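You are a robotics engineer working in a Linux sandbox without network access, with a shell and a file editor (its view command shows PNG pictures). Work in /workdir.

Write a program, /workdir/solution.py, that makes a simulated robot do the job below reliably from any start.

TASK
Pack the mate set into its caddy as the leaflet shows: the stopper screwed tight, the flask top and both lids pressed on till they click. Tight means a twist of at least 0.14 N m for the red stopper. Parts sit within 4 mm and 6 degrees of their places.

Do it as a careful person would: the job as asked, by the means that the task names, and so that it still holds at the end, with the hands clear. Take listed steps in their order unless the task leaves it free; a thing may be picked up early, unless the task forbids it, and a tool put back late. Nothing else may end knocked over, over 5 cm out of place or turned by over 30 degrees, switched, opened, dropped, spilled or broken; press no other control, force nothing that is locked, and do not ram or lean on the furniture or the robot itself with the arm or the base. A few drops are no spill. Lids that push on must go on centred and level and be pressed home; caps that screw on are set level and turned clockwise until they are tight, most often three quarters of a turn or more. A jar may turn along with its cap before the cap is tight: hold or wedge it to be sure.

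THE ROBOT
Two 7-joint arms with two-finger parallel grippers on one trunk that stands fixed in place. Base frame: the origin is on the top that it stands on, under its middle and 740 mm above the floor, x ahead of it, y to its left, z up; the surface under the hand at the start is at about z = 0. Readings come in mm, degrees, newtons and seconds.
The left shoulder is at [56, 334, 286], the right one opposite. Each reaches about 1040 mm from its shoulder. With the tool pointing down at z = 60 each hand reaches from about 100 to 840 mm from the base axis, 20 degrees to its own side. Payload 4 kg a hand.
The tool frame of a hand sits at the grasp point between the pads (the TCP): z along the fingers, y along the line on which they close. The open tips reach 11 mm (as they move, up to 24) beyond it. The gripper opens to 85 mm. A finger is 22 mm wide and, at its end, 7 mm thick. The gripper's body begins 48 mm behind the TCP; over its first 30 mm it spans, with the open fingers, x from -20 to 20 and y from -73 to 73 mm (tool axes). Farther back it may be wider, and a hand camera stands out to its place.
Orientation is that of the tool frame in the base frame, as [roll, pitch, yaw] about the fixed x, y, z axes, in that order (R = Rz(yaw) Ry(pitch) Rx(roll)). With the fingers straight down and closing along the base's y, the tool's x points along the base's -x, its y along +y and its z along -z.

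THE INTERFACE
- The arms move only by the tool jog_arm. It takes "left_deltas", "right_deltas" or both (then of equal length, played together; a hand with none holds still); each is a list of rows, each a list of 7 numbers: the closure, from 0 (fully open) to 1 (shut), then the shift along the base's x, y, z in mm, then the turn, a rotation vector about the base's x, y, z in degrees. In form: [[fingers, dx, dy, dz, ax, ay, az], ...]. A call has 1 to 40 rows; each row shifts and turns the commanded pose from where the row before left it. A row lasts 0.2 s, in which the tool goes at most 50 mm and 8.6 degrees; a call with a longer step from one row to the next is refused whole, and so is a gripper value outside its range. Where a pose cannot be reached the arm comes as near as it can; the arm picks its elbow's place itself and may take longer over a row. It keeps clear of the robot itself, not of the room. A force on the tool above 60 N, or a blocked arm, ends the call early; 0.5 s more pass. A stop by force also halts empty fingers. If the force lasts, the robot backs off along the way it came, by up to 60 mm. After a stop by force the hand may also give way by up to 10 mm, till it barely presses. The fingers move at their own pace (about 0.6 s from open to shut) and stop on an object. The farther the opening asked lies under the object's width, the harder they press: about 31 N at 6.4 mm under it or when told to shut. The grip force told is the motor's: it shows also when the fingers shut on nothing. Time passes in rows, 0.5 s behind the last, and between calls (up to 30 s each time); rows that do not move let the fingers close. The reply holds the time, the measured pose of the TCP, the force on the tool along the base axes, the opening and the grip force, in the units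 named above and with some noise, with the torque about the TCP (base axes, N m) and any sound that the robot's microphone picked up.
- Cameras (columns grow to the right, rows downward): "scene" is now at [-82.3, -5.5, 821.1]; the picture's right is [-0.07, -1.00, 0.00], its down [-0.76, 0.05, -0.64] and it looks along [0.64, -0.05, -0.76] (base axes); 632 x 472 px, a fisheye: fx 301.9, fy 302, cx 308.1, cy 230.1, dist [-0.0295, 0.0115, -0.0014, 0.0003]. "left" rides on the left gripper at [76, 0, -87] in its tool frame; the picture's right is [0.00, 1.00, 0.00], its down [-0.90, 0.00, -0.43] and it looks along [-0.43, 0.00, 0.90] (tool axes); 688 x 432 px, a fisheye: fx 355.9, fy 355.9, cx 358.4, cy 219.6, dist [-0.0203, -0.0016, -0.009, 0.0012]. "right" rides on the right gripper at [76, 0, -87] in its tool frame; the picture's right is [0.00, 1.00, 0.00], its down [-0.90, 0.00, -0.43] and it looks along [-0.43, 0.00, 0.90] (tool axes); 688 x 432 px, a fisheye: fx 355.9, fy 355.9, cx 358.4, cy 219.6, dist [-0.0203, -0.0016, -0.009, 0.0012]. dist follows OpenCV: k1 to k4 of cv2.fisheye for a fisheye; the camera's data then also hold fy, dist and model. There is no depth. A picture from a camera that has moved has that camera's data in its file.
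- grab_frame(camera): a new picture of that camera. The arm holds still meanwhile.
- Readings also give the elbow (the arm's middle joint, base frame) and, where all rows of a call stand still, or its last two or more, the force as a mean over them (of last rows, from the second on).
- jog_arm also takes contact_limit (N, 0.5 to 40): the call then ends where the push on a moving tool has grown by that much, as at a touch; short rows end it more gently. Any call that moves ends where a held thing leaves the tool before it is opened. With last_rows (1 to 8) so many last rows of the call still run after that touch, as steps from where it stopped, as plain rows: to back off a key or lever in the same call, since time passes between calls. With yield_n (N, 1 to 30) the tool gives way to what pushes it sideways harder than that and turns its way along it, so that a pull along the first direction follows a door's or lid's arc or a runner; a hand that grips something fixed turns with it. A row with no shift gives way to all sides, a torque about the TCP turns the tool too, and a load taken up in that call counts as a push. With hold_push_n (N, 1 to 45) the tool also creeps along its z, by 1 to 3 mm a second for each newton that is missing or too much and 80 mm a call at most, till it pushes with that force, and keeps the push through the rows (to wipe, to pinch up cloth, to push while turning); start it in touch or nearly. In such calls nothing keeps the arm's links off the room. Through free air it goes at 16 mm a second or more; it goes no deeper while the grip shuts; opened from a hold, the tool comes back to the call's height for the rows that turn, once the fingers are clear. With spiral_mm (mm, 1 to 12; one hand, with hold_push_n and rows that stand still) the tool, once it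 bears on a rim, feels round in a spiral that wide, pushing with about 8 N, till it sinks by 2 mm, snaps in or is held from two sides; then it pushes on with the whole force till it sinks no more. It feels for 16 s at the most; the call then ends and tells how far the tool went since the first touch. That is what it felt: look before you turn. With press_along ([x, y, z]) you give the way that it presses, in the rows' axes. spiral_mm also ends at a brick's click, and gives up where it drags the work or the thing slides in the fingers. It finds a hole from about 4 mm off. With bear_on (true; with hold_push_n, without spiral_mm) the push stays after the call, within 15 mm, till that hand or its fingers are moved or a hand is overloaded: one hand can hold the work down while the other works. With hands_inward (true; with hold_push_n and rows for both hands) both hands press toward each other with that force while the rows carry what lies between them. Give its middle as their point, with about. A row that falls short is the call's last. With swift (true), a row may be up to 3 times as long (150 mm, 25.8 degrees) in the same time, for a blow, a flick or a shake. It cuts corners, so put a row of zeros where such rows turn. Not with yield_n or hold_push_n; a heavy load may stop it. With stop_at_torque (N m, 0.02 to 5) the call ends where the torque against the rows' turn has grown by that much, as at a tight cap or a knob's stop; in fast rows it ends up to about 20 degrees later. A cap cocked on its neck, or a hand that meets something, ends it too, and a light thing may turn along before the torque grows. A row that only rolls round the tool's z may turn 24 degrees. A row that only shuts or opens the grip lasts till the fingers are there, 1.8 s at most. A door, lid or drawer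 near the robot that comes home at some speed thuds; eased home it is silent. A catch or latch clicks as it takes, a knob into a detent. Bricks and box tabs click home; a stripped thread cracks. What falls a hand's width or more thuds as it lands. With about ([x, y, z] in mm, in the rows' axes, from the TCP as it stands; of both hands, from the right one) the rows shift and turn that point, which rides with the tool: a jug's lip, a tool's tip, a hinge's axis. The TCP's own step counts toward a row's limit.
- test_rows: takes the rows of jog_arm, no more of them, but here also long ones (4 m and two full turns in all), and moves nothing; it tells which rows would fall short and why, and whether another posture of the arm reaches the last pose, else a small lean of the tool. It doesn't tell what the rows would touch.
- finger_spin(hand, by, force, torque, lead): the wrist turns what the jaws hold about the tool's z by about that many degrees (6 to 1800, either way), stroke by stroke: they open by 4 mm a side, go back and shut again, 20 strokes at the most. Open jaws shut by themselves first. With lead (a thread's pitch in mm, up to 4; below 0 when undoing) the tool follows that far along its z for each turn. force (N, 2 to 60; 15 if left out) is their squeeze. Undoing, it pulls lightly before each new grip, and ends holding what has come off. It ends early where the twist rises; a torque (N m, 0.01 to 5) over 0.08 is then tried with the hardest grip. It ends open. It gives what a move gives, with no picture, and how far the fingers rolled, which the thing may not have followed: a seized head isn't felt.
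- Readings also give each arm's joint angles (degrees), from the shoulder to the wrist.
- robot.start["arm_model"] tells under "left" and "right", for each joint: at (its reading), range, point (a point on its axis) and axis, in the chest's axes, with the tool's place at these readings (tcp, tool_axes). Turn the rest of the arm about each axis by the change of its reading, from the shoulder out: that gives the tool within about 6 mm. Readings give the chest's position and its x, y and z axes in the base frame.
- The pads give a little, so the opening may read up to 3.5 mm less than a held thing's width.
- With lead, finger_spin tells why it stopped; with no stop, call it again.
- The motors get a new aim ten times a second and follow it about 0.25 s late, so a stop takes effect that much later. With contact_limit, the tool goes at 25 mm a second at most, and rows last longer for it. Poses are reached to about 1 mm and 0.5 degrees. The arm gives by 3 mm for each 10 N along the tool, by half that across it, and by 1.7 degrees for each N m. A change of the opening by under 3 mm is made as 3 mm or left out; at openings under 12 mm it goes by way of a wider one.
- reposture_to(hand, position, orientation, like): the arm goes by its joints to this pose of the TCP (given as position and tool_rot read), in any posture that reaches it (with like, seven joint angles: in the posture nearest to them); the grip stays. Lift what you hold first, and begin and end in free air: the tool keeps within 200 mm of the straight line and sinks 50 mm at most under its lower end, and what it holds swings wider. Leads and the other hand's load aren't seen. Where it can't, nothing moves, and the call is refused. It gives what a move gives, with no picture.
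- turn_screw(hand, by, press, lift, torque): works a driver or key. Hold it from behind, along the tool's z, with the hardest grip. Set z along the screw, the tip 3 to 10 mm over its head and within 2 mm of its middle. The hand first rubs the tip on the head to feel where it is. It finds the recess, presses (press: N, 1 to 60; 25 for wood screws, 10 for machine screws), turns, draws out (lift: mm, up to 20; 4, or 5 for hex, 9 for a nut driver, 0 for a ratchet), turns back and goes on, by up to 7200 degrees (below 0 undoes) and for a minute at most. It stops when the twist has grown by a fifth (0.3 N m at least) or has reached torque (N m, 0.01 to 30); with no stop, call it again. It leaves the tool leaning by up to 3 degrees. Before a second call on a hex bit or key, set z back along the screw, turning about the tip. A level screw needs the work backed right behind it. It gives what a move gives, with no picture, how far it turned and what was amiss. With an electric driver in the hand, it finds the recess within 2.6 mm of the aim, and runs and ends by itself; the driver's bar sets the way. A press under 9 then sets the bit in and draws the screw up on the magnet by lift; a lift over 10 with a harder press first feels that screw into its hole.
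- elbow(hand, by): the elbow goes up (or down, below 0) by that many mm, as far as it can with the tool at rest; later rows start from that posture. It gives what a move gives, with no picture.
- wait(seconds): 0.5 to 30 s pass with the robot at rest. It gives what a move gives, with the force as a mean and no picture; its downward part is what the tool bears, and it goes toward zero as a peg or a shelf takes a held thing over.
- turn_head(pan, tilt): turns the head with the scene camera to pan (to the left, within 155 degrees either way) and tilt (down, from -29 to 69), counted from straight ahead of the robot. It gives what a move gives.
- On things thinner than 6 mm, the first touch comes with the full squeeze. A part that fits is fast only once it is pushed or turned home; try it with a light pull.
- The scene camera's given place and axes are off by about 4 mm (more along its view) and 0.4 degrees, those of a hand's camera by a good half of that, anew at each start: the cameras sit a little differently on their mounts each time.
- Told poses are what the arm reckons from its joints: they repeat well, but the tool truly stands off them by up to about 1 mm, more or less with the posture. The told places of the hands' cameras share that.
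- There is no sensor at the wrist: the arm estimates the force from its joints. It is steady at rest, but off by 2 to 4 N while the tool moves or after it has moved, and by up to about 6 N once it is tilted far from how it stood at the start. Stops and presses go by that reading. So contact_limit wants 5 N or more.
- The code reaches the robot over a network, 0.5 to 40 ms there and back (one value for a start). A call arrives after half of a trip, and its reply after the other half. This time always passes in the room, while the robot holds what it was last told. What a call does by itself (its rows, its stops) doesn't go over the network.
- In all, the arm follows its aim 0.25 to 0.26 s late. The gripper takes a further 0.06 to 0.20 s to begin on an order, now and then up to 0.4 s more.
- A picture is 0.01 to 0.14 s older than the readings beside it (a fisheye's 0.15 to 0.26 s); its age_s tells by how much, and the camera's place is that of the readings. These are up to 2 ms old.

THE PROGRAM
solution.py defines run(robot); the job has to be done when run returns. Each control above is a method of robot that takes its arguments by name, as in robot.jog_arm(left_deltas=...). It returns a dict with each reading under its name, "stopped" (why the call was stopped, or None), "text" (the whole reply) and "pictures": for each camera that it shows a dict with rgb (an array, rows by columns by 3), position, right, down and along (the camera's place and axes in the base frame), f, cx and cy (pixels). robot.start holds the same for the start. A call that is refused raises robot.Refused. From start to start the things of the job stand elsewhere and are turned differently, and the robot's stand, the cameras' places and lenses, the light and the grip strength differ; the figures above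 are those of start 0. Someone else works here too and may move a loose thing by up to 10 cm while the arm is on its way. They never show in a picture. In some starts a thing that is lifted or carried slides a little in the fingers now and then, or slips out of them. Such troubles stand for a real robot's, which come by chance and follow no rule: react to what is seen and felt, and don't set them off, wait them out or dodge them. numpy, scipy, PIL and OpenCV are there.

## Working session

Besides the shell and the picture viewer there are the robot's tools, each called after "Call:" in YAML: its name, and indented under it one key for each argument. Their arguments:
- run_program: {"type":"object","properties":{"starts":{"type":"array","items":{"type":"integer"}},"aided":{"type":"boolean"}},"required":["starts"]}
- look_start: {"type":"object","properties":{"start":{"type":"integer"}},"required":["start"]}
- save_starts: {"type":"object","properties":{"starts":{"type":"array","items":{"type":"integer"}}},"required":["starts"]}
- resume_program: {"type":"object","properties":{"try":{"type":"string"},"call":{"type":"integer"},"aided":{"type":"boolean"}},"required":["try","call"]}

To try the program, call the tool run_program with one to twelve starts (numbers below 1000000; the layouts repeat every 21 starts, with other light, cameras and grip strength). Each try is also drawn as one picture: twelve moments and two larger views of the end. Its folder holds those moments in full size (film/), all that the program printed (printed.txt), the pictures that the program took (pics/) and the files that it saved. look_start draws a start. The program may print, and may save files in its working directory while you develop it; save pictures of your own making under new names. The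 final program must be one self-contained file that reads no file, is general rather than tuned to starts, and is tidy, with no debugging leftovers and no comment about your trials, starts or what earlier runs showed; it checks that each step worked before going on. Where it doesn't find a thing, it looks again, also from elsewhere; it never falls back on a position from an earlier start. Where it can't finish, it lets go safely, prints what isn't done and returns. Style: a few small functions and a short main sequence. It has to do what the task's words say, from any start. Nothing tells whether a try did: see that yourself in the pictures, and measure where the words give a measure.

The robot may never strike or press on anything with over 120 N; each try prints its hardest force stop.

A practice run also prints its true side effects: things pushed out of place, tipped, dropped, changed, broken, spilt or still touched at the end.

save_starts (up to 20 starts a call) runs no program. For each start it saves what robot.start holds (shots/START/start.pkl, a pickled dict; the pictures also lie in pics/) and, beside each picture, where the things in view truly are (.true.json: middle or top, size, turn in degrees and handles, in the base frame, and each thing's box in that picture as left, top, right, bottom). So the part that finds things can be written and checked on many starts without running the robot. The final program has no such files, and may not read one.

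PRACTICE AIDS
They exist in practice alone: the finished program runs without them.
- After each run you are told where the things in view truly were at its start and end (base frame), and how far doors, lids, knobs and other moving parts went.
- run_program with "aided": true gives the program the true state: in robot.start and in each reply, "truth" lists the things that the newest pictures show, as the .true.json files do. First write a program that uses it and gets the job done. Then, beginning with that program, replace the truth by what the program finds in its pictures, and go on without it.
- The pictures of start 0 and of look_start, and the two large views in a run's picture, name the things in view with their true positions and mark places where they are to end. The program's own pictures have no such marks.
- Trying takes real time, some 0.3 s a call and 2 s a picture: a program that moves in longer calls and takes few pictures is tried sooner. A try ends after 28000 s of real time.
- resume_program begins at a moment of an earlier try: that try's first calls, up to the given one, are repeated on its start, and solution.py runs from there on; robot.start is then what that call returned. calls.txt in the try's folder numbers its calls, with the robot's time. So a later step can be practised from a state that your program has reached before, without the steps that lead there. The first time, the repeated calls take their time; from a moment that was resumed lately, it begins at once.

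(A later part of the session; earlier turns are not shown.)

```bash
cd /workdir; cat src/d_parts.py src/e_vision.py
```

```text
# ---------------------------------------------------------------- the things

PAINTS = {  # hue and saturation, each from and to
    "red": (-20, 11, 0.42, 1), "brown": (13, 27, 0.42, 0.85), "orange": (23, 34, 0.57, 1), "gold": (34, 47, 0.56, 1),
    "green": (64, 135, 0.39, 1), "blue": (170, 235, 0.17, 1), "table": (62, 130, 0.12, 0.3),
    "white": (-60, 55, 0, 0.22), "steel": (-60, 55, 0, 0.33)}
TABLE_COLOUR = np.array([0.935, 1, 0.79])
BOARD = 8.0


def layer(paint):
    """The number of a paint's layer in a view's maps."""
    return 8 + list(PAINTS).index(paint)


def circle(radius, spacing=2.5):
    """Points on a circle round the z axis, and their tangents."""
    a = np.linspace(0, 2 * np.pi, max(8, int(2 * np.pi * radius / spacing)), endpoint=False)
    return radius * np.c_[np.cos(a), np.sin(a), 0 * a], np.c_[-np.sin(a), np.cos(a), 0 * a]


def polyline(corners, spacing):
    """Points along a line through corners, and their tangents."""
    corners = np.array(corners, float)
    sides = [np.linspace(a, b, int(norm(b - a) / spacing))[1:-1] for a, b in zip(corners, corners[1:])]
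    return np.vstack(sides), unit(np.vstack([np.gradient(side, axis=0) for side in sides]))


def joined(pieces):
    return tuple(np.concatenate(column) for column in zip(*pieces))


def evenly(count, *columns):
    """So many rows of the columns, spread evenly."""
    return [column[np.linspace(0, len(column) - 1, count).round().astype(int)] for column in columns]


class Thing:
    """Something on the table. Its key is a point within its main paint; a plain one shows no other paint."""

    place, lost, packed, fast, plain, guesses = None, False, False, False, False, 5000

    @property
    def middle(self):
        return apply(self.place, [UP * self.height / 2])[0]

    def stances(self):
        """The ways in which it may rest, by the height of its key."""
        return [turn(2, np.arange(0, 360, 10))]

    def patterns(self, eyes):
        """For each eye: a turn that faces it, edge points, their tangents, painted spots, their paints,
        and spots beside it."""
        paints = np.full(len(self.spots), layer(self.paint))
        return np.eye(4), *(column[None] for column in (*evenly(150, *self.outline(None)), self.spots, paints, self.beside))

    def likelihood(self, places, under):
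        """How likely it is to rest in each of these places (0 to 1), with things up to so high under it."""
        return 1.0

    def hull(self):
        return apply(self.place, self.outline(None)[0])


class Caddy(Thing):
    HALF = np.array([148.0, 55.0, 23.0])
    POCKETS = {"flask": (-108, 8, 29.9), "green tin": (-36, 12, 26.9), "white tin": (30, 16, 22.8),
               "gourd": (102, 6, 34.2), "straw": (-2, -38, 6.8), "brush": (58, -38, 5.3)}
    name, paint, height, radius, key, plain = "caddy", "brown", 46.0, 55.0, UP * 46, True
    spots = np.stack(grid(np.linspace(-140, 140, 9), (-47, 0, 47), [46.0]), -1)
    beside = np.stack(grid((-175, 175), (-40, 0, 40), [23.0]), -1)

    def solids(self):
        return [Solid(self.place @ pose(UP * self.HALF[2]), self.HALF)]

    def hull(self):
        return np.r_[super().hull(), super().hull() * (1, 1, 0)]

    def outline(self, eye):
        pieces = [polyline(self.HALF * [(-1, -1, 0), (1, -1, 0), (1, 1, 0), (-1, 1, 0), (-1, -1, 0)], 4)]
        pieces += [(circle(r)[0] + (x, y, 0), circle(r)[1]) for x, y, r in self.POCKETS.values()]
        points, tangents = joined(pieces)
        return points + UP * self.height, tangents


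class Cloth(Thing):
    """A heap of cloth, known by the cells of the floor plan that it covers low down and high up."""

    name, paint, plain, place = "cloth", "blue", True, pose()

    def __init__(self, low, high):
        self.low, self.boxes = low, []
        for cells, top, fringe in ((low, 45, 8), (high, 115, 28)):
            if len(cells) > 100:
                middle, size, heading = cv2.minAreaRect(np.float32(cells[:, :2]))
                self.boxes.append(Solid(pose((*middle, 0)) @ turn(2, heading), (*(np.array(size) / 2 - fringe), top)))

    def solids(self):
        return self.boxes

    def hull(self):
        return np.r_[self.low, self.low + UP * 40]


class Leaflet(Thing):
    """A board that leans back over its foot plate."""

    FACE = pose((0, -20, 132)) @ turn(0, 60)
    name, paint, height, radius, key, guesses = "leaflet", "white", 265.0, 100.0, np.array([0, 15.0, 195]), 16000
    spots = np.r_[apply(FACE, np.stack(grid(np.linspace(-200, 200, 7), (-40, 20, 80, 140), [0.0]), -1)),
                  np.stack(grid(np.linspace(-195, 195, 5), [80], [2.0]), -1)]
    beside = np.stack(grid((-170, -60, 60, 170), [-125], [0.0]), -1)

    def solids(self):
        return [Solid(self.place @ self.FACE, (210, 153, 3), 3), Solid(self.place, (210, 96, 4), 3),
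                Solid(self.place @ pose((0, 30, 50)), (135, 60, 50)), Solid(self.place @ pose((0, 40, 110)), (135, 35, 60))]

    def outline(self, eye):
        foot, top, back = ([(x, y, z) for x in (-210, 210)] for y, z in ((-96, 2), (56, 264), (96, 2)))
        return polyline([foot[0], foot[1], top[1], top[0], foot[0], back[0], back[1], foot[1]], 6)


class Part(Thing):
    """A round part, all told as (radius, height) from its foot: its profile, the circles that show on it and
    circles on which its paints lie, the main paint first. Its bands are the heights between which it may be held."""

    def __init__(self, name, key, bands, profile, rings, coats):
        self.name, self.key, self.bands, self.profile = name, UP * key, bands, np.array(profile, float)
        self.radius, self.height = self.profile.max(0)
        self.rings, self.coats, self.paint, self.thin = rings, coats, next(iter(coats)), self.radius < 10
        eyes = apply(pose(UP * self.height / 2) @ turn(1, np.arange(5, 180, 10)), [UP * 400])[:, 0]
        self.templates = [np.array(column) for column in zip(*(
            evenly(48, *self.outline(eye)) + evenly(12, *self.painted(eye)) + evenly(10, self.around(eye)) for eye in eyes))]

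    def radius_at(self, z):
        return np.interp(z, self.profile[:, 1], self.profile[:, 0], left=0, right=0)

    def solids(self, place=None):
        place = self.place if place is None else place
        radii, heights = self.profile.T
        wide = radii > 0.86 * self.radius
        spans = [(self.radius, heights[wide].min(), heights[wide].max()), (radii[~wide].max(initial=0), 0, self.height)]
        return [Solid(place @ pose(UP * (low + high) / 2), (r, (high - low) / 2)) for r, low, high in spans if r]

    def balls(self, place):
        heights = np.linspace(2, self.height - 2, 2 + int(self.height / 16))
        rims = [circle(max(r - 2, 0.1), 12)[0] + UP * z for z, r in zip(heights, self.radius_at(heights))]
        return np.c_[apply(place, np.vstack(rims)), np.full(sum(map(len, rims)), 2.0)]

    def gap(self, points):
        """How far points in its own frame lie outside it."""
        corners = np.r_[[(0, 0)], self.profile, [(0, self.height)]]
        skin = np.vstack([np.linspace(a, b, 2 + int(norm(b - a))) for a, b in zip(corners, corners[1:])])
        flat = np.stack([norm(points[..., :2]), points[..., 2]], -1)
        return cKDTree(skin).query(flat)[0] * np.sign(flat[..., 0] - self.radius_at(flat[..., 1]) + 1e-6)

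    def shows(self, points, eye):
        rays = points[:, None] + unit(eye - points)[:, None] * (1.5 * 1.3 ** np.arange(18))[:, None]
        return (norm(rays[..., :2]) >= self.radius_at(rays[..., 2]) - 0.3).all(1)

    def outline(self, eye):
        """The edge points that an eye sees, with their tangents; all in the part's own frame."""
        pieces = [(circle(r)[0] + UP * z, circle(r)[1]) for r, z in self.rings]
        radii, heights = self.profile.T
        slopes = np.diff(radii) / np.diff(heights)
        grazed = np.arccos(np.clip((radii[:-1] + slopes * (eye[2] - heights[:-1])) / max(norm(eye[:2]), 1e-6), -1, 1))
        for k, a in enumerate(grazed):
            corner = np.array([*self.profile[k], a])
            spans = [(corner, np.array([*self.profile[k + 1], a]))] if 0 < a < np.pi and abs(slopes[k]) < 2 else []
            if k and tuple(self.profile[k]) not in self.rings and abs(slopes[k - 1:k + 1]).max() < 2:
                spans.append((corner, np.array([*self.profile[k], grazed[k - 1]])))
            for start, end in spans:
                count = int(round(norm((end - start) * (1, 1, radii[k])) / 2.2))
                r, z, off = (start + (end - start) * (np.arange(count)[:, None] + [[[0.5]], [[0.51]]]) / max(count, 1)).T
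                for a in np.arctan2(eye[1], eye[0]) + np.array([off, -off]):
                    points = np.stack([r * np.cos(a), r * np.sin(a), z], -1)
                    pieces.append((points[:, 0], unit(points[:, 1] - points[:, 0])))
        points, tangents = joined(pieces)
        return points[self.shows(points, eye)], tangents[self.shows(points, eye)]

    def painted(self, eye):
        """The painted spots that face an eye, and their paints."""
        rings = [(circle(r, 6)[0] + UP * z, paint) for paint, coat in self.coats.items() for r, z in coat]
        spots, paints = joined((ring, np.full(len(ring), layer(paint))) for ring, paint in rings)
        wall = norm(spots[:, :2]) > self.radius_at(spots[:, 2]) - 0.5
        rank = self.shows(spots, eye) * 1 + (~wall | (angle(spots * (1, 1, 0), eye) < 62))
        return spots[rank == rank.max()], paints[rank == rank.max()]

    def around(self, eye):
        """Spots that an eye sees just beside the main paint."""
        ring = circle(self.radius + 7, 3)[0] + self.key
        sights = ring[:, None] + unit(eye - ring)[:, None] * np.arange(-150, 150, 2)[:, None]
        return ring[np.min([solid.distance(sights) for solid in self.solids(np.eye(4))], (0, 2)) > 4]

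    def patterns(self, eyes):
        bins = np.minimum(angle(eyes - UP * self.height / 2, UP) // 10, 17).astype(int)
        return turn(2, np.degrees(np.arctan2(eyes[:, 1], eyes[:, 0]))), *(column[bins] for column in self.templates)

    def hull(self):
        return self.balls(self.place)[:, :3]

    def lowest(self, places):
        slants = np.stack([-norm(places[..., :2, 2]), places[..., 2, 2]], -1)
        return places[..., 2, 3] + (slants @ self.profile.T).min(-1)

    def likelihood(self, places, under):
        afloat = np.maximum(np.abs(self.lowest(places) - under / 2) - under / 2 - 1, 0)
        tilt = angle(places[..., :3, 2], UP)
        odds = np.interp(tilt, (4, 12), (1, 0.8)) if self.thin else np.interp(tilt, (22, 35, 60, 105, 120), (1, .9, 1, 1, .85))
        return odds / (1 + (afloat / 6) ** 2)

    def stances(self):
        headings = turn(2, np.arange(0, 360, 20 if self.height < 120 else 12))
        ways = [turn(1, [0]), headings @ turn(1, 144 if "lid" in self.name else 90)]
        ways += [turn(1, [180])] if self.name in ("stopper", "flask top") else []
        return [shifted(way, UP * (BOARD / 2 - self.lowest(way[0]))) for way in ways]


def make_parts():
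    lids = [Part(f"{paint} lid", 12, [(14, 26.5), (0, 13.75)],
                 [(r, 0), (r, 13.75), (8, 13.85), (8, 26), (6.7, 28)], [(r, 0), (r, 13.75), (6.7, 28)],
                 {paint: [(r - 7, 13.9), (r, 7)], "brown": [(2, 28)]}) for paint, r in (("green", 27), ("white", 23))]
    return lids + [
        Part("flask", 75, [(40, 140)],
             [(27, 0), (29, 2), (29, 140), (25, 140.1), (25, 146.75), (19, 149), (19, 165)],
             [(27, 0), (29, 140), (25, 146.75), (19, 165), (14.75, 165)],
             {"blue": [(29, z) for z in (12, 70, 128)], "white": [(19, 157)]}),
        Part("stopper", 21, [(13.6, 29)],
             [(12, 0), (14, 2), (14, 13.5), (17.7, 13.6), (17.7, 29)], [(12, 0), (17.7, 13.6), (17.7, 29)],
             {"red": [(17.7, 21), (11, 29)], "white": [(7, 0)]}),
        Part("flask top", 53, [(12, 49.5)],
             [(29, 0), (29, 49.75), (26, 53)], [(29, 0), (29, 49.75), (26, 53)],
             {"steel": [(29, 45), (19, 53), (8, 53)]}),
        Part("green tin", 45, [(30, 89.5)],
             [(25.25, 0), (26, 2.75), (26, 89.5), (23.5, 89.6), (23.5, 100)],
             [(25.25, 0), (26, 89.5), (23.5, 100)], {"green": [(26, z) for z in (12, 45, 78)]}),
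        Part("white tin", 37, [(25, 74)],
             [(21, 0), (22, 2.5), (22, 74), (19.5, 74.1), (19.5, 85)], [(21, 0), (22, 74), (19, 85)],
             {"white": [(22, 12), (22, 38), (22, 64), (10, 85)]}),
        Part("gourd", 30, [(64, 78), (21, 35)],
             [(20, 0), (28.5, 8), (32, 17), (33.3, 28), (31.8, 40), (30, 52), (27, 64.25), (26.5, 78)],
             [(20, 0), (27, 64.25), (26.5, 78), (21.75, 78)], {"brown": [(32, 17), (31.8, 40), (30, 52)]}),
        Part("straw", 128, [(114, 133)],
             [(6, 0), (6, 32.5), (3.5, 35.5), (3.5, 112), (5.7, 114), (5.7, 133), (3.5, 135), (3.5, 168)],
             [(3.5, 168)], {"gold": [(5.7, 118), (5.7, 129), (3.5, 145), (3.5, 160)]}),
        Part("brush", 130, [(114, 147)],
             [(4.5, 0), (4.5, 49.5), (1.5, 49.6), (1.5, 108), (5.75, 114), (5.75, 147.5), (4.5, 150)],
             [(4.5, 49.5), (4.5, 150)], {"orange": [(5.75, z) for z in (118, 130, 143)]}),
    ]


# ---------------------------------------------------------------- measuring by edges

def unblocked(local, balls):
    """Whether the sight from a camera to points passes some balls; all in the camera's frame."""
    balls = balls[balls[:, 2] > 0.3 * norm(balls[:, :3])]
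    along = np.minimum(unit(local) @ balls[:, :3].T, norm(local)[..., None])
    return (norm(balls[:, :3]) ** 2 - along ** 2 > (balls[:, 3] + 2.5) ** 2).all(-1)


def softened(rgb):
    return cv2.GaussianBlur(cv2.cvtColor(rgb / np.float32(255), cv2.COLOR_RGB2Lab), (0, 0), 0.7)


class Balance:
    """Learns a camera's colour cast from the commonest colour on the table."""

    CASTS = np.stack(np.meshgrid(*[np.linspace(-0.3, 0.3, 61)] * 2, indexing="ij"), -1)
    ODDS = np.exp(-(CASTS @ (1, -1) / 0.24) ** 2 - (CASTS @ (1, 1) / 0.12) ** 2)

    def __init__(self):
        self.counts = self.ODDS.copy()

    def gains(self, view, spots):
        """Takes in what a view shows at spots on the table, and gives the gains for red, green and blue."""
        spots = spots[view.sees(spots + UP * 3)]
        colours = view.sample(view.rgb, view.project(spots)) if len(spots) else np.zeros((0, 3))
        colours = colours[(colours.min(1) > 40) & (colours.max(1) < 250)] / TABLE_COLOUR
        self.counts += np.histogram2d(*np.log(colours[:, ::2] / colours[:, 1:2]).T, 61, [(-0.305, 0.305)] * 2)[0]
        red, blue = self.CASTS.reshape(-1, 2)[np.argmax(cv2.GaussianBlur(self.counts, (0, 0), 1.5) * self.ODDS)]
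        return np.exp(np.float32([-red, 0, -blue]))


class View:
    """A fisheye picture, the poses of its camera and its hand, and the balls (x, y, z, radius) that block its sight."""

    def __init__(self, picture, place, balls, tool=None):
        self.place, self.tool, self.rgb, self.gains = place, tool, picture["rgb"], np.ones(3, np.float32)
        balls = np.c_[self.local(balls[:, :3]), balls[:, 3]]
        self.blockers = balls[balls[:, 2] > 0.3 * norm(balls[:, :3])]
        self.focal, self.centre = np.array([picture["f"], picture["fy"]]), np.array([picture["cx"], picture["cy"]])
        self.bend = np.r_[picture["dist"][::-1], 1]
        self.grain = max(0.35, np.percentile(norm(np.diff(softened(self.rgb)[::3, 100:-100], axis=1)), 35))

    @cached_property
    def lab(self):
        return softened(self.rgb)

    def local(self, points):
        return (points - self.place[:3, 3]) @ self.place[:3, :3]

    def pixels(self, local):
        off = np.maximum(np.hypot(local[..., 0], local[..., 1]), 1e-6)
        theta = np.arctan2(off, local[..., 2])
        return self.centre + self.focal * local[..., :2] * (theta * np.polyval(self.bend, theta ** 2) / off)[..., None]

    def project(self, points):
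        return self.pixels(self.local(points))

    def sees(self, points, solids=()):
        local = self.local(points)
        pixels, size = self.pixels(local), np.array(self.rgb.shape[1::-1])
        seen = (pixels > 4).all(-1) & (pixels < size - 5).all(-1) & (local[..., 2] > 0.56 * norm(local))
        rays = points[..., None, :] + unit(self.place[:3, 3] - points)[..., None, :] * np.arange(2.0, 300, 9)[:, None]
        return seen & unblocked(local, self.blockers) & (clearance(rays, 0, solids, table=-100) > 1.5)

    @cached_property
    def maps(self):
        """Layers from 0 to 255: edges in eight directions, then each paint."""
        dx, dy = (cv2.Sobel(softened(self.rgb), -1, *way) / 4 for way in ((1, 0), (0, 1)))
        strong = np.maximum(np.sqrt((dx * dx + dy * dy).sum(-1)) / self.grain - 2, 0)
        normal = np.arctan2(2 * (dx * dy).sum(-1), (dx * dx - dy * dy).sum(-1))
        layers = []
        for a in np.arange(8, dtype=np.float32) * np.pi / 4:
            edge = cv2.dilate(strong / (strong + 10) * np.maximum(np.cos(normal - a), 0) ** 2, np.ones((3, 3)))
            layers.append(1.6 * cv2.GaussianBlur(edge, (0, 0), 1.2) - cv2.blur(edge, (21, 21)))
        colours = np.minimum(self.rgb * self.gains / self.gains.min() / 255, 1)
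        hue, rich, _ = cv2.split(cv2.cvtColor(cv2.GaussianBlur(colours, (0, 0), 0.8), cv2.COLOR_RGB2HSV))
        for low, high, pale, deep in PAINTS.values():
            off_hue = np.radians(np.maximum(np.abs(wrap(hue - (low + high) / 2)) - (high - low) / 2, 0)) * rich
            layers.append(np.exp(-(off_hue ** 2 + (rich - np.clip(rich, pale, deep)) ** 2) / 0.045 ** 2))
            layers[-1][(pale == 0) & (self.rgb.max(-1) > 249) & (rich > 0.1)] *= 0.4
        return np.array([np.uint8(255 * np.clip(layer, 0, 1)) for layer in layers])

    def mask(self, things):
        """Leaves the robot and these things out of a search."""
        self.free = np.zeros(self.rgb.shape[:2], np.uint8)
        cv2.circle(self.free, self.centre.astype(int).tolist(), int(self.focal[0] * 0.96), 1, -1)
        for *centre, radius in self.blockers:
            size = self.focal[0] * np.arcsin(min(1, (radius + 2.5) / norm(centre)))
            cv2.circle(self.free, self.pixels(np.array(centre)).astype(int).tolist(), int(size), 0, -1)
        for thing in things:
            local, cover = self.local(thing.hull()), np.zeros_like(self.free)
            if (local[:, 2] > 0).sum() > 2:
                cv2.fillConvexPoly(cover, cv2.convexHull(self.pixels(local[local[:, 2] > 0]).astype(np.int32)), 1)
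            painted = not thing.plain or cv2.dilate(self.maps[layer(thing.paint)], np.ones((5, 5))) > 100
            self.free[(cover > 0) & painted] = 0
        self.free[[0, -1]] = self.free[:, [0, -1]] = 0

    def look_up(self, layers, pixels):
        """What the maps hold at pixels (0 to 1), and whether the sight is free there."""
        columns, rows = np.moveaxis(np.clip(pixels + 0.5, 0, np.array(self.free.shape[::-1]) - 1).astype(int), -1, 0)
        free = self.free[rows, columns]
        return self.maps[layers, rows, columns] * free / 255, free

    def sample(self, image, pixels):
        flat = pixels.reshape(len(pixels), -1, 2).astype(np.float32)
        found = cv2.remap(image, flat, None, cv2.INTER_LINEAR, borderMode=cv2.BORDER_REPLICATE)
        return found.reshape(pixels.shape[:-1] + image.shape[2:])

    def edges_across(self, pixels, normals, reach):
        """The offsets along each normal at which there is an edge, and how sure each is (0 to 1)."""
        steps = np.arange(-reach - 1, reach + 1.1, 0.5)
        lines = pixels[:, None, None] + normals[:, None, None] * steps[:, None, None]
        lines = lines + (normals[:, ::-1] * (1, -1))[:, None, None] * np.array([-1.3, 0, 1.3])[:, None]
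        colours = self.sample(self.lab, lines).mean(2)
        slope = norm(colours[:, 2:] - colours[:, :-2]) / self.grain
        before, at, after = slope[:, :-2], slope[:, 1:-1], slope[:, 2:]
        peak = (at >= before) & (at > after)
        offsets = steps[2:-2] + 0.25 * np.where(peak, (before - after) / np.minimum(before - 2 * at + after, -1e-6), 0)
        strong = np.maximum(at - 1.2, 0)
        return offsets, peak * strong / (strong + 2.5)


def nudge(amounts):
    """The pose for a small shift (mm) and turn (degrees)."""
    return pose(amounts[..., :3]) @ turn(0, amounts[..., 3]) @ turn(1, amounts[..., 4]) @ turn(2, amounts[..., 5])


def fit(thing, place, views, give, solids=(), frame=None, mount_give=0.0):
    """Moves a thing's outline onto the edges in the views.

    give: how far it may shift and turn along the axes of frame (else the base's, at its middle);
    mount_give: the same for the camera. Gives the pose, the share of the outline that is met in the worst view,
    and the camera's correction.
    """
    frame = pose(apply(place, [UP * thing.height / 2])[0]) if frame is None else frame
    scale, inner = np.r_[give, np.zeros(6) + mount_give], np.linalg.inv(frame) @ place
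    state, probes = np.zeros(12), np.r_[np.zeros((1, 12)), np.eye(12) * 0.01]
    for blur in (6, 6, 4, 4, 2.5, 2.5, 1.5, 1.5, 1, 1, 0.7, 0.7):
        amounts = (state + probes) * scale
        places, mounts = frame @ nudge(amounts[:, :6]) @ inner, nudge(amounts[:, 6:])
        rows, misses, weights, shares = [np.eye(12)], [-state], [np.ones(12)], []
        for view in views:
            to_camera = np.linalg.inv(view.place @ mounts) @ places
            points, tangents = thing.outline(np.linalg.inv(to_camera[0])[:3, 3])
            seen = view.sees(apply(places[0], points), solids)
            if seen.sum() < 20:
                continue
            pixels = view.pixels(apply(to_camera, points[seen]))
            along = view.pixels(apply(to_camera[0], (points + tangents)[seen])) - pixels[0]
            normals, length = unit(along[:, ::-1] * (1, -1)), np.minimum(norm(along), 1.0)
            offsets, sure = view.edges_across(pixels[0], normals, int(2.5 * blur + 1))
            pull = sure * np.exp(-0.5 * (offsets / blur) ** 2)
            pick = np.arange(len(pull)), pull.argmax(1)
            rows.append(((pixels[1:] - pixels[0]) * normals).sum(-1).T / 0.01)
            misses.append(offsets[pick])
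            weights.append(pull[pick] * length / (2 * blur) ** 2)
            shares.append(np.average(np.minimum(2 * pull[pick], 1), weights=length))
        rows, misses, weights = np.vstack(rows), np.concatenate(misses), np.concatenate(weights)
        state += np.linalg.solve(rows.T * weights @ rows, rows.T @ (weights * misses))
    return frame @ nudge(state[:6] * scale[:6]) @ inner, min(shares, default=0.0), nudge(state[6:] * scale[6:])
```

```bash
cd /workdir; cat src/f_search.py src/g_motion.py
```

```text
# ---------------------------------------------------------------- searching

PITCH, TABLE = 6.0, (670, 400, 1)
FLOOR_PLAN = np.stack(np.meshgrid(np.arange(-240, 1200, PITCH), np.arange(-1100, 1100, PITCH), [0.0]), -1)[:, :, 0]


def paint_plan(paint, region, heights, views):
    """For each cell in a region of the floor plan, the share of the views that show a paint so high over it."""
    points, plan = (FLOOR_PLAN + np.multiply.outer(heights, UP))[region], np.zeros(region.shape)
    total, count = 0.0, 0.4
    for view in views:
        share, free = view.look_up(layer(paint), view.project(points))
        weight = free * np.minimum(1, 500 / norm(view.local(points))) ** 2
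        total, count = total + share * weight, count + weight
    plan[region] = total / count
    return plan


def cells_at(points):
    """The columns and rows of the floor plan under points."""
    cells = np.round((points - FLOOR_PLAN[0, 0])[..., :2] / PITCH).astype(np.int32)
    return np.clip(cells, 0, np.array(FLOOR_PLAN.shape[1::-1]) - 1)


def relief(things):
    """For each cell of the floor plan, the top of what a part could rest on there."""
    tops = np.full(FLOOR_PLAN.shape[:2], BOARD)
    hulls = [thing.hull() for thing in things if thing.plain or thing.packed]
    for hull in sorted(hulls, key=lambda hull: hull[:, 2].max()):
        cv2.fillConvexPoly(tops, cv2.convexHull(cells_at(hull)), hull[:, 2].max())
    return tops


def find_cloth(region, views):
    """The cloth is the one blue patch that is wider than the flask."""
    for view in views:
        view.mask([])
    plans = [paint_plan("blue", region, height, views) for height in (10, 65)]
    low, high = (np.uint8(plan > 0.55 * cv2.blur(plans[0], (13, 13)).max()) for plan in plans)
    core = cv2.morphologyEx(cv2.medianBlur(low, 3), cv2.MORPH_OPEN, cv2.getStructuringElement(cv2.MORPH_ELLIPSE, (13, 13)))
    near = cv2.dilate(core, np.ones((11, 11)))
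    return Cloth(FLOOR_PLAN[(low & near) > 0], FLOOR_PLAN[(high & near) > 0])


def find_table(view):
    """The table's top as a box: the one of its size that covers most of its paint."""
    view.mask([])
    plan = paint_plan("table", np.ones(FLOOR_PLAN.shape[:2], bool), 0, [view])[::2, ::2] > 0.15
    offsets = np.stack(np.meshgrid(*[np.arange(-66, 67) * 2 * PITCH] * 2, [0]), -1)[:, :, 0]
    fits = []
    for heading in range(0, 180, 2):
        shape = Solid(turn(2, heading), TABLE).distance(offsets) < 0
        cover = cv2.filter2D(plan * 1.0, -1, shape / shape.sum(), borderType=cv2.BORDER_CONSTANT)
        fits.append((cover.max(), heading, FLOOR_PLAN[::2, ::2].reshape(-1, 3)[cover.argmax()]))
    _, heading, middle = max(fits)
    return Solid(pose(middle) @ turn(2, heading), TABLE)


def evidence(thing, places, views):
    """How well edges and paints bear out a thing at each of the places (0 to 1)."""
    total, count = np.zeros((2, len(places))), np.full(len(places), 0.5)
    keys = apply(places, [thing.key])[:, 0]
    for view in views:
        seen = view.look_up(0, view.project(keys))[1] | (not isinstance(thing, Part)) > 0
        if not seen.any():
            continue
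        to_camera = np.linalg.inv(view.place) @ places[seen]
        facing, points, tangents, spots, paints, beside = thing.patterns(np.linalg.inv(to_camera)[:, :3, 3])
        pixels, ahead, spots, beside = (view.pixels(apply(to_camera @ facing, some))
                                        for some in (points, points + tangents, spots, beside))
        normals = np.arctan2(ahead[..., 0] - pixels[..., 0], pixels[..., 1] - ahead[..., 1])
        looks = [view.look_up(np.round(normals * 8 / np.pi).astype(int) % 8, pixels), view.look_up(paints, spots),
                 view.look_up(layer(thing.paint), beside)]
        inside, outside = (found.sum(1) / (free.sum(1) + 0.5) for found, free in looks[1:])
        met, free = (some.reshape(len(some), 6, -1).sum(2) for some in looks[0])
        edges = (np.sqrt(met * free).sum(1) / (free.sum(1) + 0.5)) ** 2
        weight = (looks[0][1].mean(1) * np.minimum(1, 500 / norm(view.local(keys[seen])))) ** 2
        total[:, seen] += weight * np.array([edges, inside - 0.7 * outside])
        count[seen] += weight
    edges, paint = total / count
    return np.sqrt((edges + 0.05) * np.maximum(paint + 0.3, 0.01) / 1.365)


def distinct(thing, places, scores, count, apart):
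    """The best of the places, leaving out those that are like a better one."""
    ends = apply(places, [thing.key, (0, 0, 0), UP * thing.height, (100 * (not isinstance(thing, Part)), 0, 0)])
    left, kept = scores + 1e-6, []
    while len(kept) < count and left.max() > 0:
        kept.append(left.argmax())
        left[norm(ends - ends[kept[-1]]).max(1) < apart] = 0
    return places[kept], scores[kept]


def score(thing, places, views, tops):
    """The evidence for places, weighed by how likely it is that the thing rests there."""
    columns, rows = cells_at(apply(places, [UP * thing.height / 2])[:, 0]).T
    found = np.concatenate([evidence(thing, some, views) for some in np.array_split(places, 1 + len(places) // 1500)])
    return found * thing.likelihood(places, cv2.dilate(tops, np.ones((9, 9)))[rows, columns])


def search(thing, views, region, known):
    """The likeliest places of a thing over a region of the floor plan, with their scores, the best first."""
    dice, guesses, tops = np.random.default_rng(0), [], relief(known if isinstance(thing, Part) else [])
    for view in views:
        view.mask(known)
    for stances in thing.stances():
        keys, stride = apply(stances, [thing.key])[:, 0], 1 + int(thing.radius / 40)
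        plan = paint_plan(thing.paint, region, keys[0, 2] + tops - BOARD, views)
        plan = cv2.GaussianBlur(plan, (0, 0), thing.radius / PITCH / 2.5)[::stride, ::stride].ravel()
        cells = (FLOOR_PLAN + np.multiply.outer(tops - BOARD, UP))[::stride, ::stride].reshape(-1, 3)
        best = np.argsort(-plan)[:min(thing.guesses // len(stances), 1500, 1 + (plan > 0.35 * plan.max()).sum())]
        guesses.append(shifted(stances, cells[best, None] - keys * (1, 1, 0)).reshape(-1, 4, 4))
    places = np.concatenate(guesses)
    places, scores = distinct(thing, places, score(thing, places, views, tops), 24, max(10, thing.radius / 2))
    stir = np.array([3, 3, 2.5, *[min(6, 400 / thing.height)] * 3] if isinstance(thing, Part) else [8, 8, 0, 0, 0, 3])
    for size in (1.5, 1.5, 1, 1, 0.7, 0.7, 0.5, 0.3):
        pivots = pose(apply(places, [thing.key]))
        tries = pivots @ nudge(dice.normal(0, size, (len(places), 14, 6)) * stir) @ np.linalg.inv(pivots) @ places[:, None]
        tries[:, 0] = places
        scores = score(thing, tries.reshape(-1, 4, 4), views, tops).reshape(len(places), -1)
        places, scores = tries[np.arange(len(places)), scores.argmax(1)], scores.max(1)
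    return distinct(thing, places, scores, 4, max(25, thing.radius))


# ---------------------------------------------------------------- moving an arm

POLE = [rod((0, 0, 0), (0, 0, 130), 50), rod((-15, 0, 100), (-40, 0, 760), 40), rod((-70, 0, 740), (-70, 0, 880), 80),
        Solid(pose((-300, 0, 450)), (280, 10, 450))]
REST = np.array([-60.0, -5, 0, 100, 0, 75])
LIMB_MARGIN, TRAVEL_MARGIN = 12.0, 20.0


class Setback(Exception):
    """A step didn't work, and may be tried afresh."""


def approach(heading, lean, roll, back):
    """Tool poses that point at the origin from so far back, leaning from upright towards a heading."""
    return turn(2, heading) @ turn(1, lean + 180) @ turn(2, roll) @ pose(-np.multiply.outer(back, UP))


class Arm(Linkage):
    def __init__(self, cell, side):
        super().__init__(cell.robot.start, side)
        self.cell, self.side, self.mount = cell, side, CAMERA
        self.closure, self.load, self.grip, self.gripped, self.misses = 0.0, None, None, 0.0, 0

    def read(self, what):
        return np.array(self.cell.reply[f"{self.side}_{what}"], float)

    @property
    def joints(self):
        return self.read("joint angles")

    @property
    def at(self):
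        return pose(self.read("position"), Rotation.from_euler("xyz", self.read("tool_rot"), degrees=True).as_matrix())

    @property
    def other(self):
        return next(arm for arm in self.cell.arms if arm is not self)

    def solids(self, joints=None):
        elbow, wrist, tool = self.frames(self.joints if joints is None else joints)
        return [rod(self.shoulder * (1, 1, 0), self.shoulder, 5, 55), rod(self.shoulder, elbow, 5, 70),
                rod(elbow, wrist, 5, 60), rod(wrist, apply(tool, [(0, 0, -150)])[0], 5, 45),
                Solid(tool @ pose((0, 0, -45)), (18, 68, 58), 5), Solid(tool @ pose((60, 0, -125)), (32, 44, 40), 8)]

    def balls(self):
        centres, radii, _ = self.limb_balls(self.joints)
        hand, column = hand_balls(self.read("width")), np.linspace(self.shoulder * (1, 1, 0), self.shoulder, 6)
        return np.c_[np.r_[centres, column, apply(self.at, hand[:, :3])], np.r_[radii, [48] * 6, hand[:, 3]]]

    def limb_room(self, joints, solids):
        centres, radii, _ = self.limb_balls(joints)
        room = np.minimum(clearance(centres[..., 1:, :], radii[1:], solids),
                          clearance(centres[..., 12:, :], radii[12:], self.solids()[:1]))
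        return np.minimum(room - LIMB_MARGIN, (centres[..., 0] + 260).min(-1))

    def hand_room(self, tools, balls, solids, table=0.0):
        return clearance(apply(tools, balls[:, :3]), balls[:, 3], solids + self.solids()[:1], table)

    def obstacles(self, *without):
        return self.cell.solids(*without) + POLE + self.other.solids()

    def room(self, joints):
        """The free air round the arm in each posture, and round its load even if that slides."""
        balls, solids, tools = hand_balls(self.read("width")), self.obstacles(), self.frames(joints)[2]
        room = np.minimum(self.limb_room(joints, solids) + LIMB_MARGIN / 2, self.hand_room(tools, balls, solids, BOARD))
        for slid in (0, 30) if self.load else ():
            room = np.minimum(room, self.hand_room(shifted(tools, -UP * slid), self.load.balls(self.grip), solids, BOARD))
        return room

    def postures(self, paths, solids):
        """For each path of tool poses, the handiest posture at each of its poses, and a cost (inf: none)."""
        twists, bends = grid(TWISTS, (1, -1))
        joints = self.solve(paths[:, None], twists[:, None], bends[:, None])
        slack, bent = self.slack(joints).min(-1), np.abs(joints[..., 5]).min(-1)
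        smooth = np.abs(np.diff(joints, axis=-2, prepend=joints[..., :1, :])).max((-1, -2)) < 45
        usable = (slack > 6) & smooth & (bent > 8)
        room = np.full(slack.shape, -1.0)
        room[usable] = self.limb_room(joints[usable], solids).min(-1)
        effort = np.abs(joints[..., 0, :] - self.joints) @ (1, 1, 1, 1, 0.7, 0.7, 0.7)
        cost = (effort / 250 + np.abs(twists) / 100 + shortfall(slack, 25) / 12 + shortfall(room, 35) / 25
                + shortfall(bent, 25) / 12)
        cost = np.where(room > 0, cost, np.inf)
        best = np.arange(len(paths)), cost.argmin(1)
        return joints[best], cost[best]

    def lifted(self, joints, tools, lift):
        """Postures like these that hold the tool over the poses; the same where there are none."""
        found = self.solve(shifted(tools, UP * lift), joints[:, 2], np.sign(joints[:, 5]))
        return np.where(((self.slack(found) > 3) & (np.abs(found - joints).max(1) < 70))[:, None], found, joints)

    def ways(self, goal):
        """Ways from here to a posture: low and straight ones first, then by postures like that of rest."""
        here, dice = self.joints, np.random.default_rng(0)
        count = 3 + int(np.abs((goal - here) * (1, 1, 1, 1, 0.7, 0.7, 0.3)).max() / 45)
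        plain = np.linspace(here, goal, count)
        tools = self.frames(plain)[2]
        chord = pose(np.linspace(tools[0, :3, 3], tools[-1, :3, 3], count), tools[:, :3, :3])
        if count == 3 and norm(chord[1, :3, 3] - tools[1, :3, 3]) < 25:
            yield plain[::2]
        for lift, course in product((0, 25, 50, 80, 120, 170, 230, 300), (chord, tools)):
            vias = self.lifted(plain, course, lift)
            yield np.r_[[here], vias[1:-1], [goal]]
            yield np.r_[[here], vias, [goal]]
        for attempt in range(120):
            ends = self.lifted(plain, tools, dice.choice([50, 100, 180]))
            pull = dice.uniform(0.3, 1) * np.array([0, 1, 1, 1, attempt % 2, attempt % 2, 0])
            vias = plain + pull * (np.r_[REST, 0] - plain - (0, 10, 0, 20, 0, 0, 0)) + dice.normal(0, 4 + attempt // 8, 7)
            yield np.r_[[here, ends[0]], np.clip(vias, self.low + 4, self.high - 4), [ends[-1], goal]]

    def route(self, goal):
        """The first way that runs well clear and keeps a load as upright as at its ends, else the best free one."""
        ends, best, least = np.array([self.joints, goal]), None, np.inf
        tight, places = self.room(ends) - 1.5, self.frames(ends)[2][:, :3, 3]
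        for number, way in enumerate(self.ways(goal)):
            joints = np.vstack([np.linspace(a, b, 3 + int(np.abs(b - a).sum() / 3)) for a, b in zip(way, way[1:])])
            tools, room = self.frames(joints)[2], self.room(joints)
            wanted = np.minimum(TRAVEL_MARGIN, (tight + 0.15 * norm(tools[:, None, :3, 3] - places)).min(1))
            tilts = angle((tools @ self.grip)[:, :3, 2], UP) if self.load else np.zeros(1)
            flaws = shortfall(room, wanted).max() + shortfall(max(tilts[0], tilts[-1]) + 30, tilts.max()) / 10
            if (room >= np.minimum(wanted - 3, 8)).all() and flaws < least:
                best, least = way, flaws
            if least <= number // 33 * 2:
                break
        return best

    def travel(self, goal, tool=None):
        """Goes to a posture by the joints; False if there is no way."""
        way = self.route(goal)
        if way is None:
            return False
        for number, stop in enumerate(way[1:], 2):
            target = tool if number == len(way) and tool is not None else self.frames(stop)[2]
            try:
                self.do("reposture_to", hand=self.side, position=target[:3, 3].tolist(), like=stop.tolist(),
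                        orientation=Rotation.from_matrix(target[:3, :3]).as_euler("xyz", degrees=True).tolist())
            except self.cell.robot.Refused:
                return False
            if self.cell.reply["stopped"]:
                raise Setback(f"the {self.side} arm was stopped on its way")
        return True

    def go(self, paths, costs, keep_off=()):
        """Goes to the start of the best of these paths, and tells which it is."""
        usable = np.flatnonzero(np.isfinite(costs))
        joints, effort = self.postures(paths[usable], self.obstacles() + list(keep_off))
        total = costs[usable] + effort
        total[np.isfinite(total)] += np.where(self.room(joints[np.isfinite(total), 0]) < 3, np.inf, 0)
        for best in np.argsort(total)[:6]:
            if np.isfinite(total[best]) and self.travel(joints[best, 0], paths[usable[best], 0]):
                return usable[best]
        raise Setback(f"the {self.side} arm finds no way")

    def park(self):
        if np.abs(self.joints[:6] - REST).max() > 12:
            self.travel(np.r_[REST, np.clip(self.joints[6], -150, 150)])

    def do(self, control, **arguments):
        reply = self.cell.reply = getattr(self.cell.robot, control)(**arguments)
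        self.cell.snapped |= "snap" in str(reply.get("heard"))
        if self.load and self.read("width") < self.gripped / 2:
            part, self.load = self.load, None
            part.place, part.lost = self.at @ self.grip, True
            raise Setback(f"the {part.name} slipped out of the fingers")
        return reply

    def jog(self, rows, **options):
        rows = [[self.closure, *map(float, row)] for row in rows]
        return self.do("jog_arm", **{f"{self.side}_deltas": rows}, **options)

    def slide(self, goal, step=20.0, **options):
        """Moves the tool straight to a pose."""
        here = self.at
        shift = goal[:3, 3] - here[:3, 3]
        spin = Rotation.from_matrix(goal[:3, :3] @ here[:3, :3].T).as_rotvec(degrees=True)
        count = int(min(38, 1 + max(norm(shift) / step, norm(spin) / 5)))
        return self.jog([np.r_[shift, spin] / count] * count + [np.zeros(6)], **options)

    def feel(self, shift, force=8):
        """Moves the tool slowly until it touches; True if it did."""
        count = 1 + int(norm(shift) / 4)
        return bool(self.jog([np.r_[shift / count, 0, 0, 0]] * count, contact_limit=force)["stopped"])

    def fingers(self, width):
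        self.closure = float(np.clip(1 - width / OPEN, 0, 1))
        return self.jog([np.zeros(6)] * 3)

    def look(self):
        self.do("wait", seconds=0.5)
        picture, self.cell.last = self.cell.robot.grab_frame(camera=self.side)["pictures"][self.side], self
        axes = Rotation.from_matrix(np.c_[picture["right"], picture["down"], picture["along"]]).as_matrix()
        tool = pose(self.read("position"), axes @ CAMERA[:3, :3].T)
        return View(picture, tool @ self.mount, self.cell.robot_balls(), tool)

    def look_at(self, target, distance, prefer, *without):
        """Looks at a point from a free spot about so far off; prefer gives a cost for camera poses."""
        heading, lean, roll, extra = grid(range(0, 360, 45), (3, 20, 35, 50), range(0, 360, 60), (0, 50, 120))
        tools = pose(target) @ approach(heading, lean, roll, distance + extra)
        cameras = tools @ self.mount
        sights = target + unit(cameras[:, None, :3, 3] - target) * np.arange(25, distance + 80, 12)[:, None]
        room = self.hand_room(tools, hand_balls(self.read("width")), self.obstacles(), BOARD)
        costs = extra / 70 + lean / 60 + shortfall(clearance(sights, 0, self.obstacles(*without)), 15) / 5 + prefer(cameras)
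        self.go(tools[:, None], np.where(room > TRAVEL_MARGIN, costs, np.inf))
        return self.look()
```

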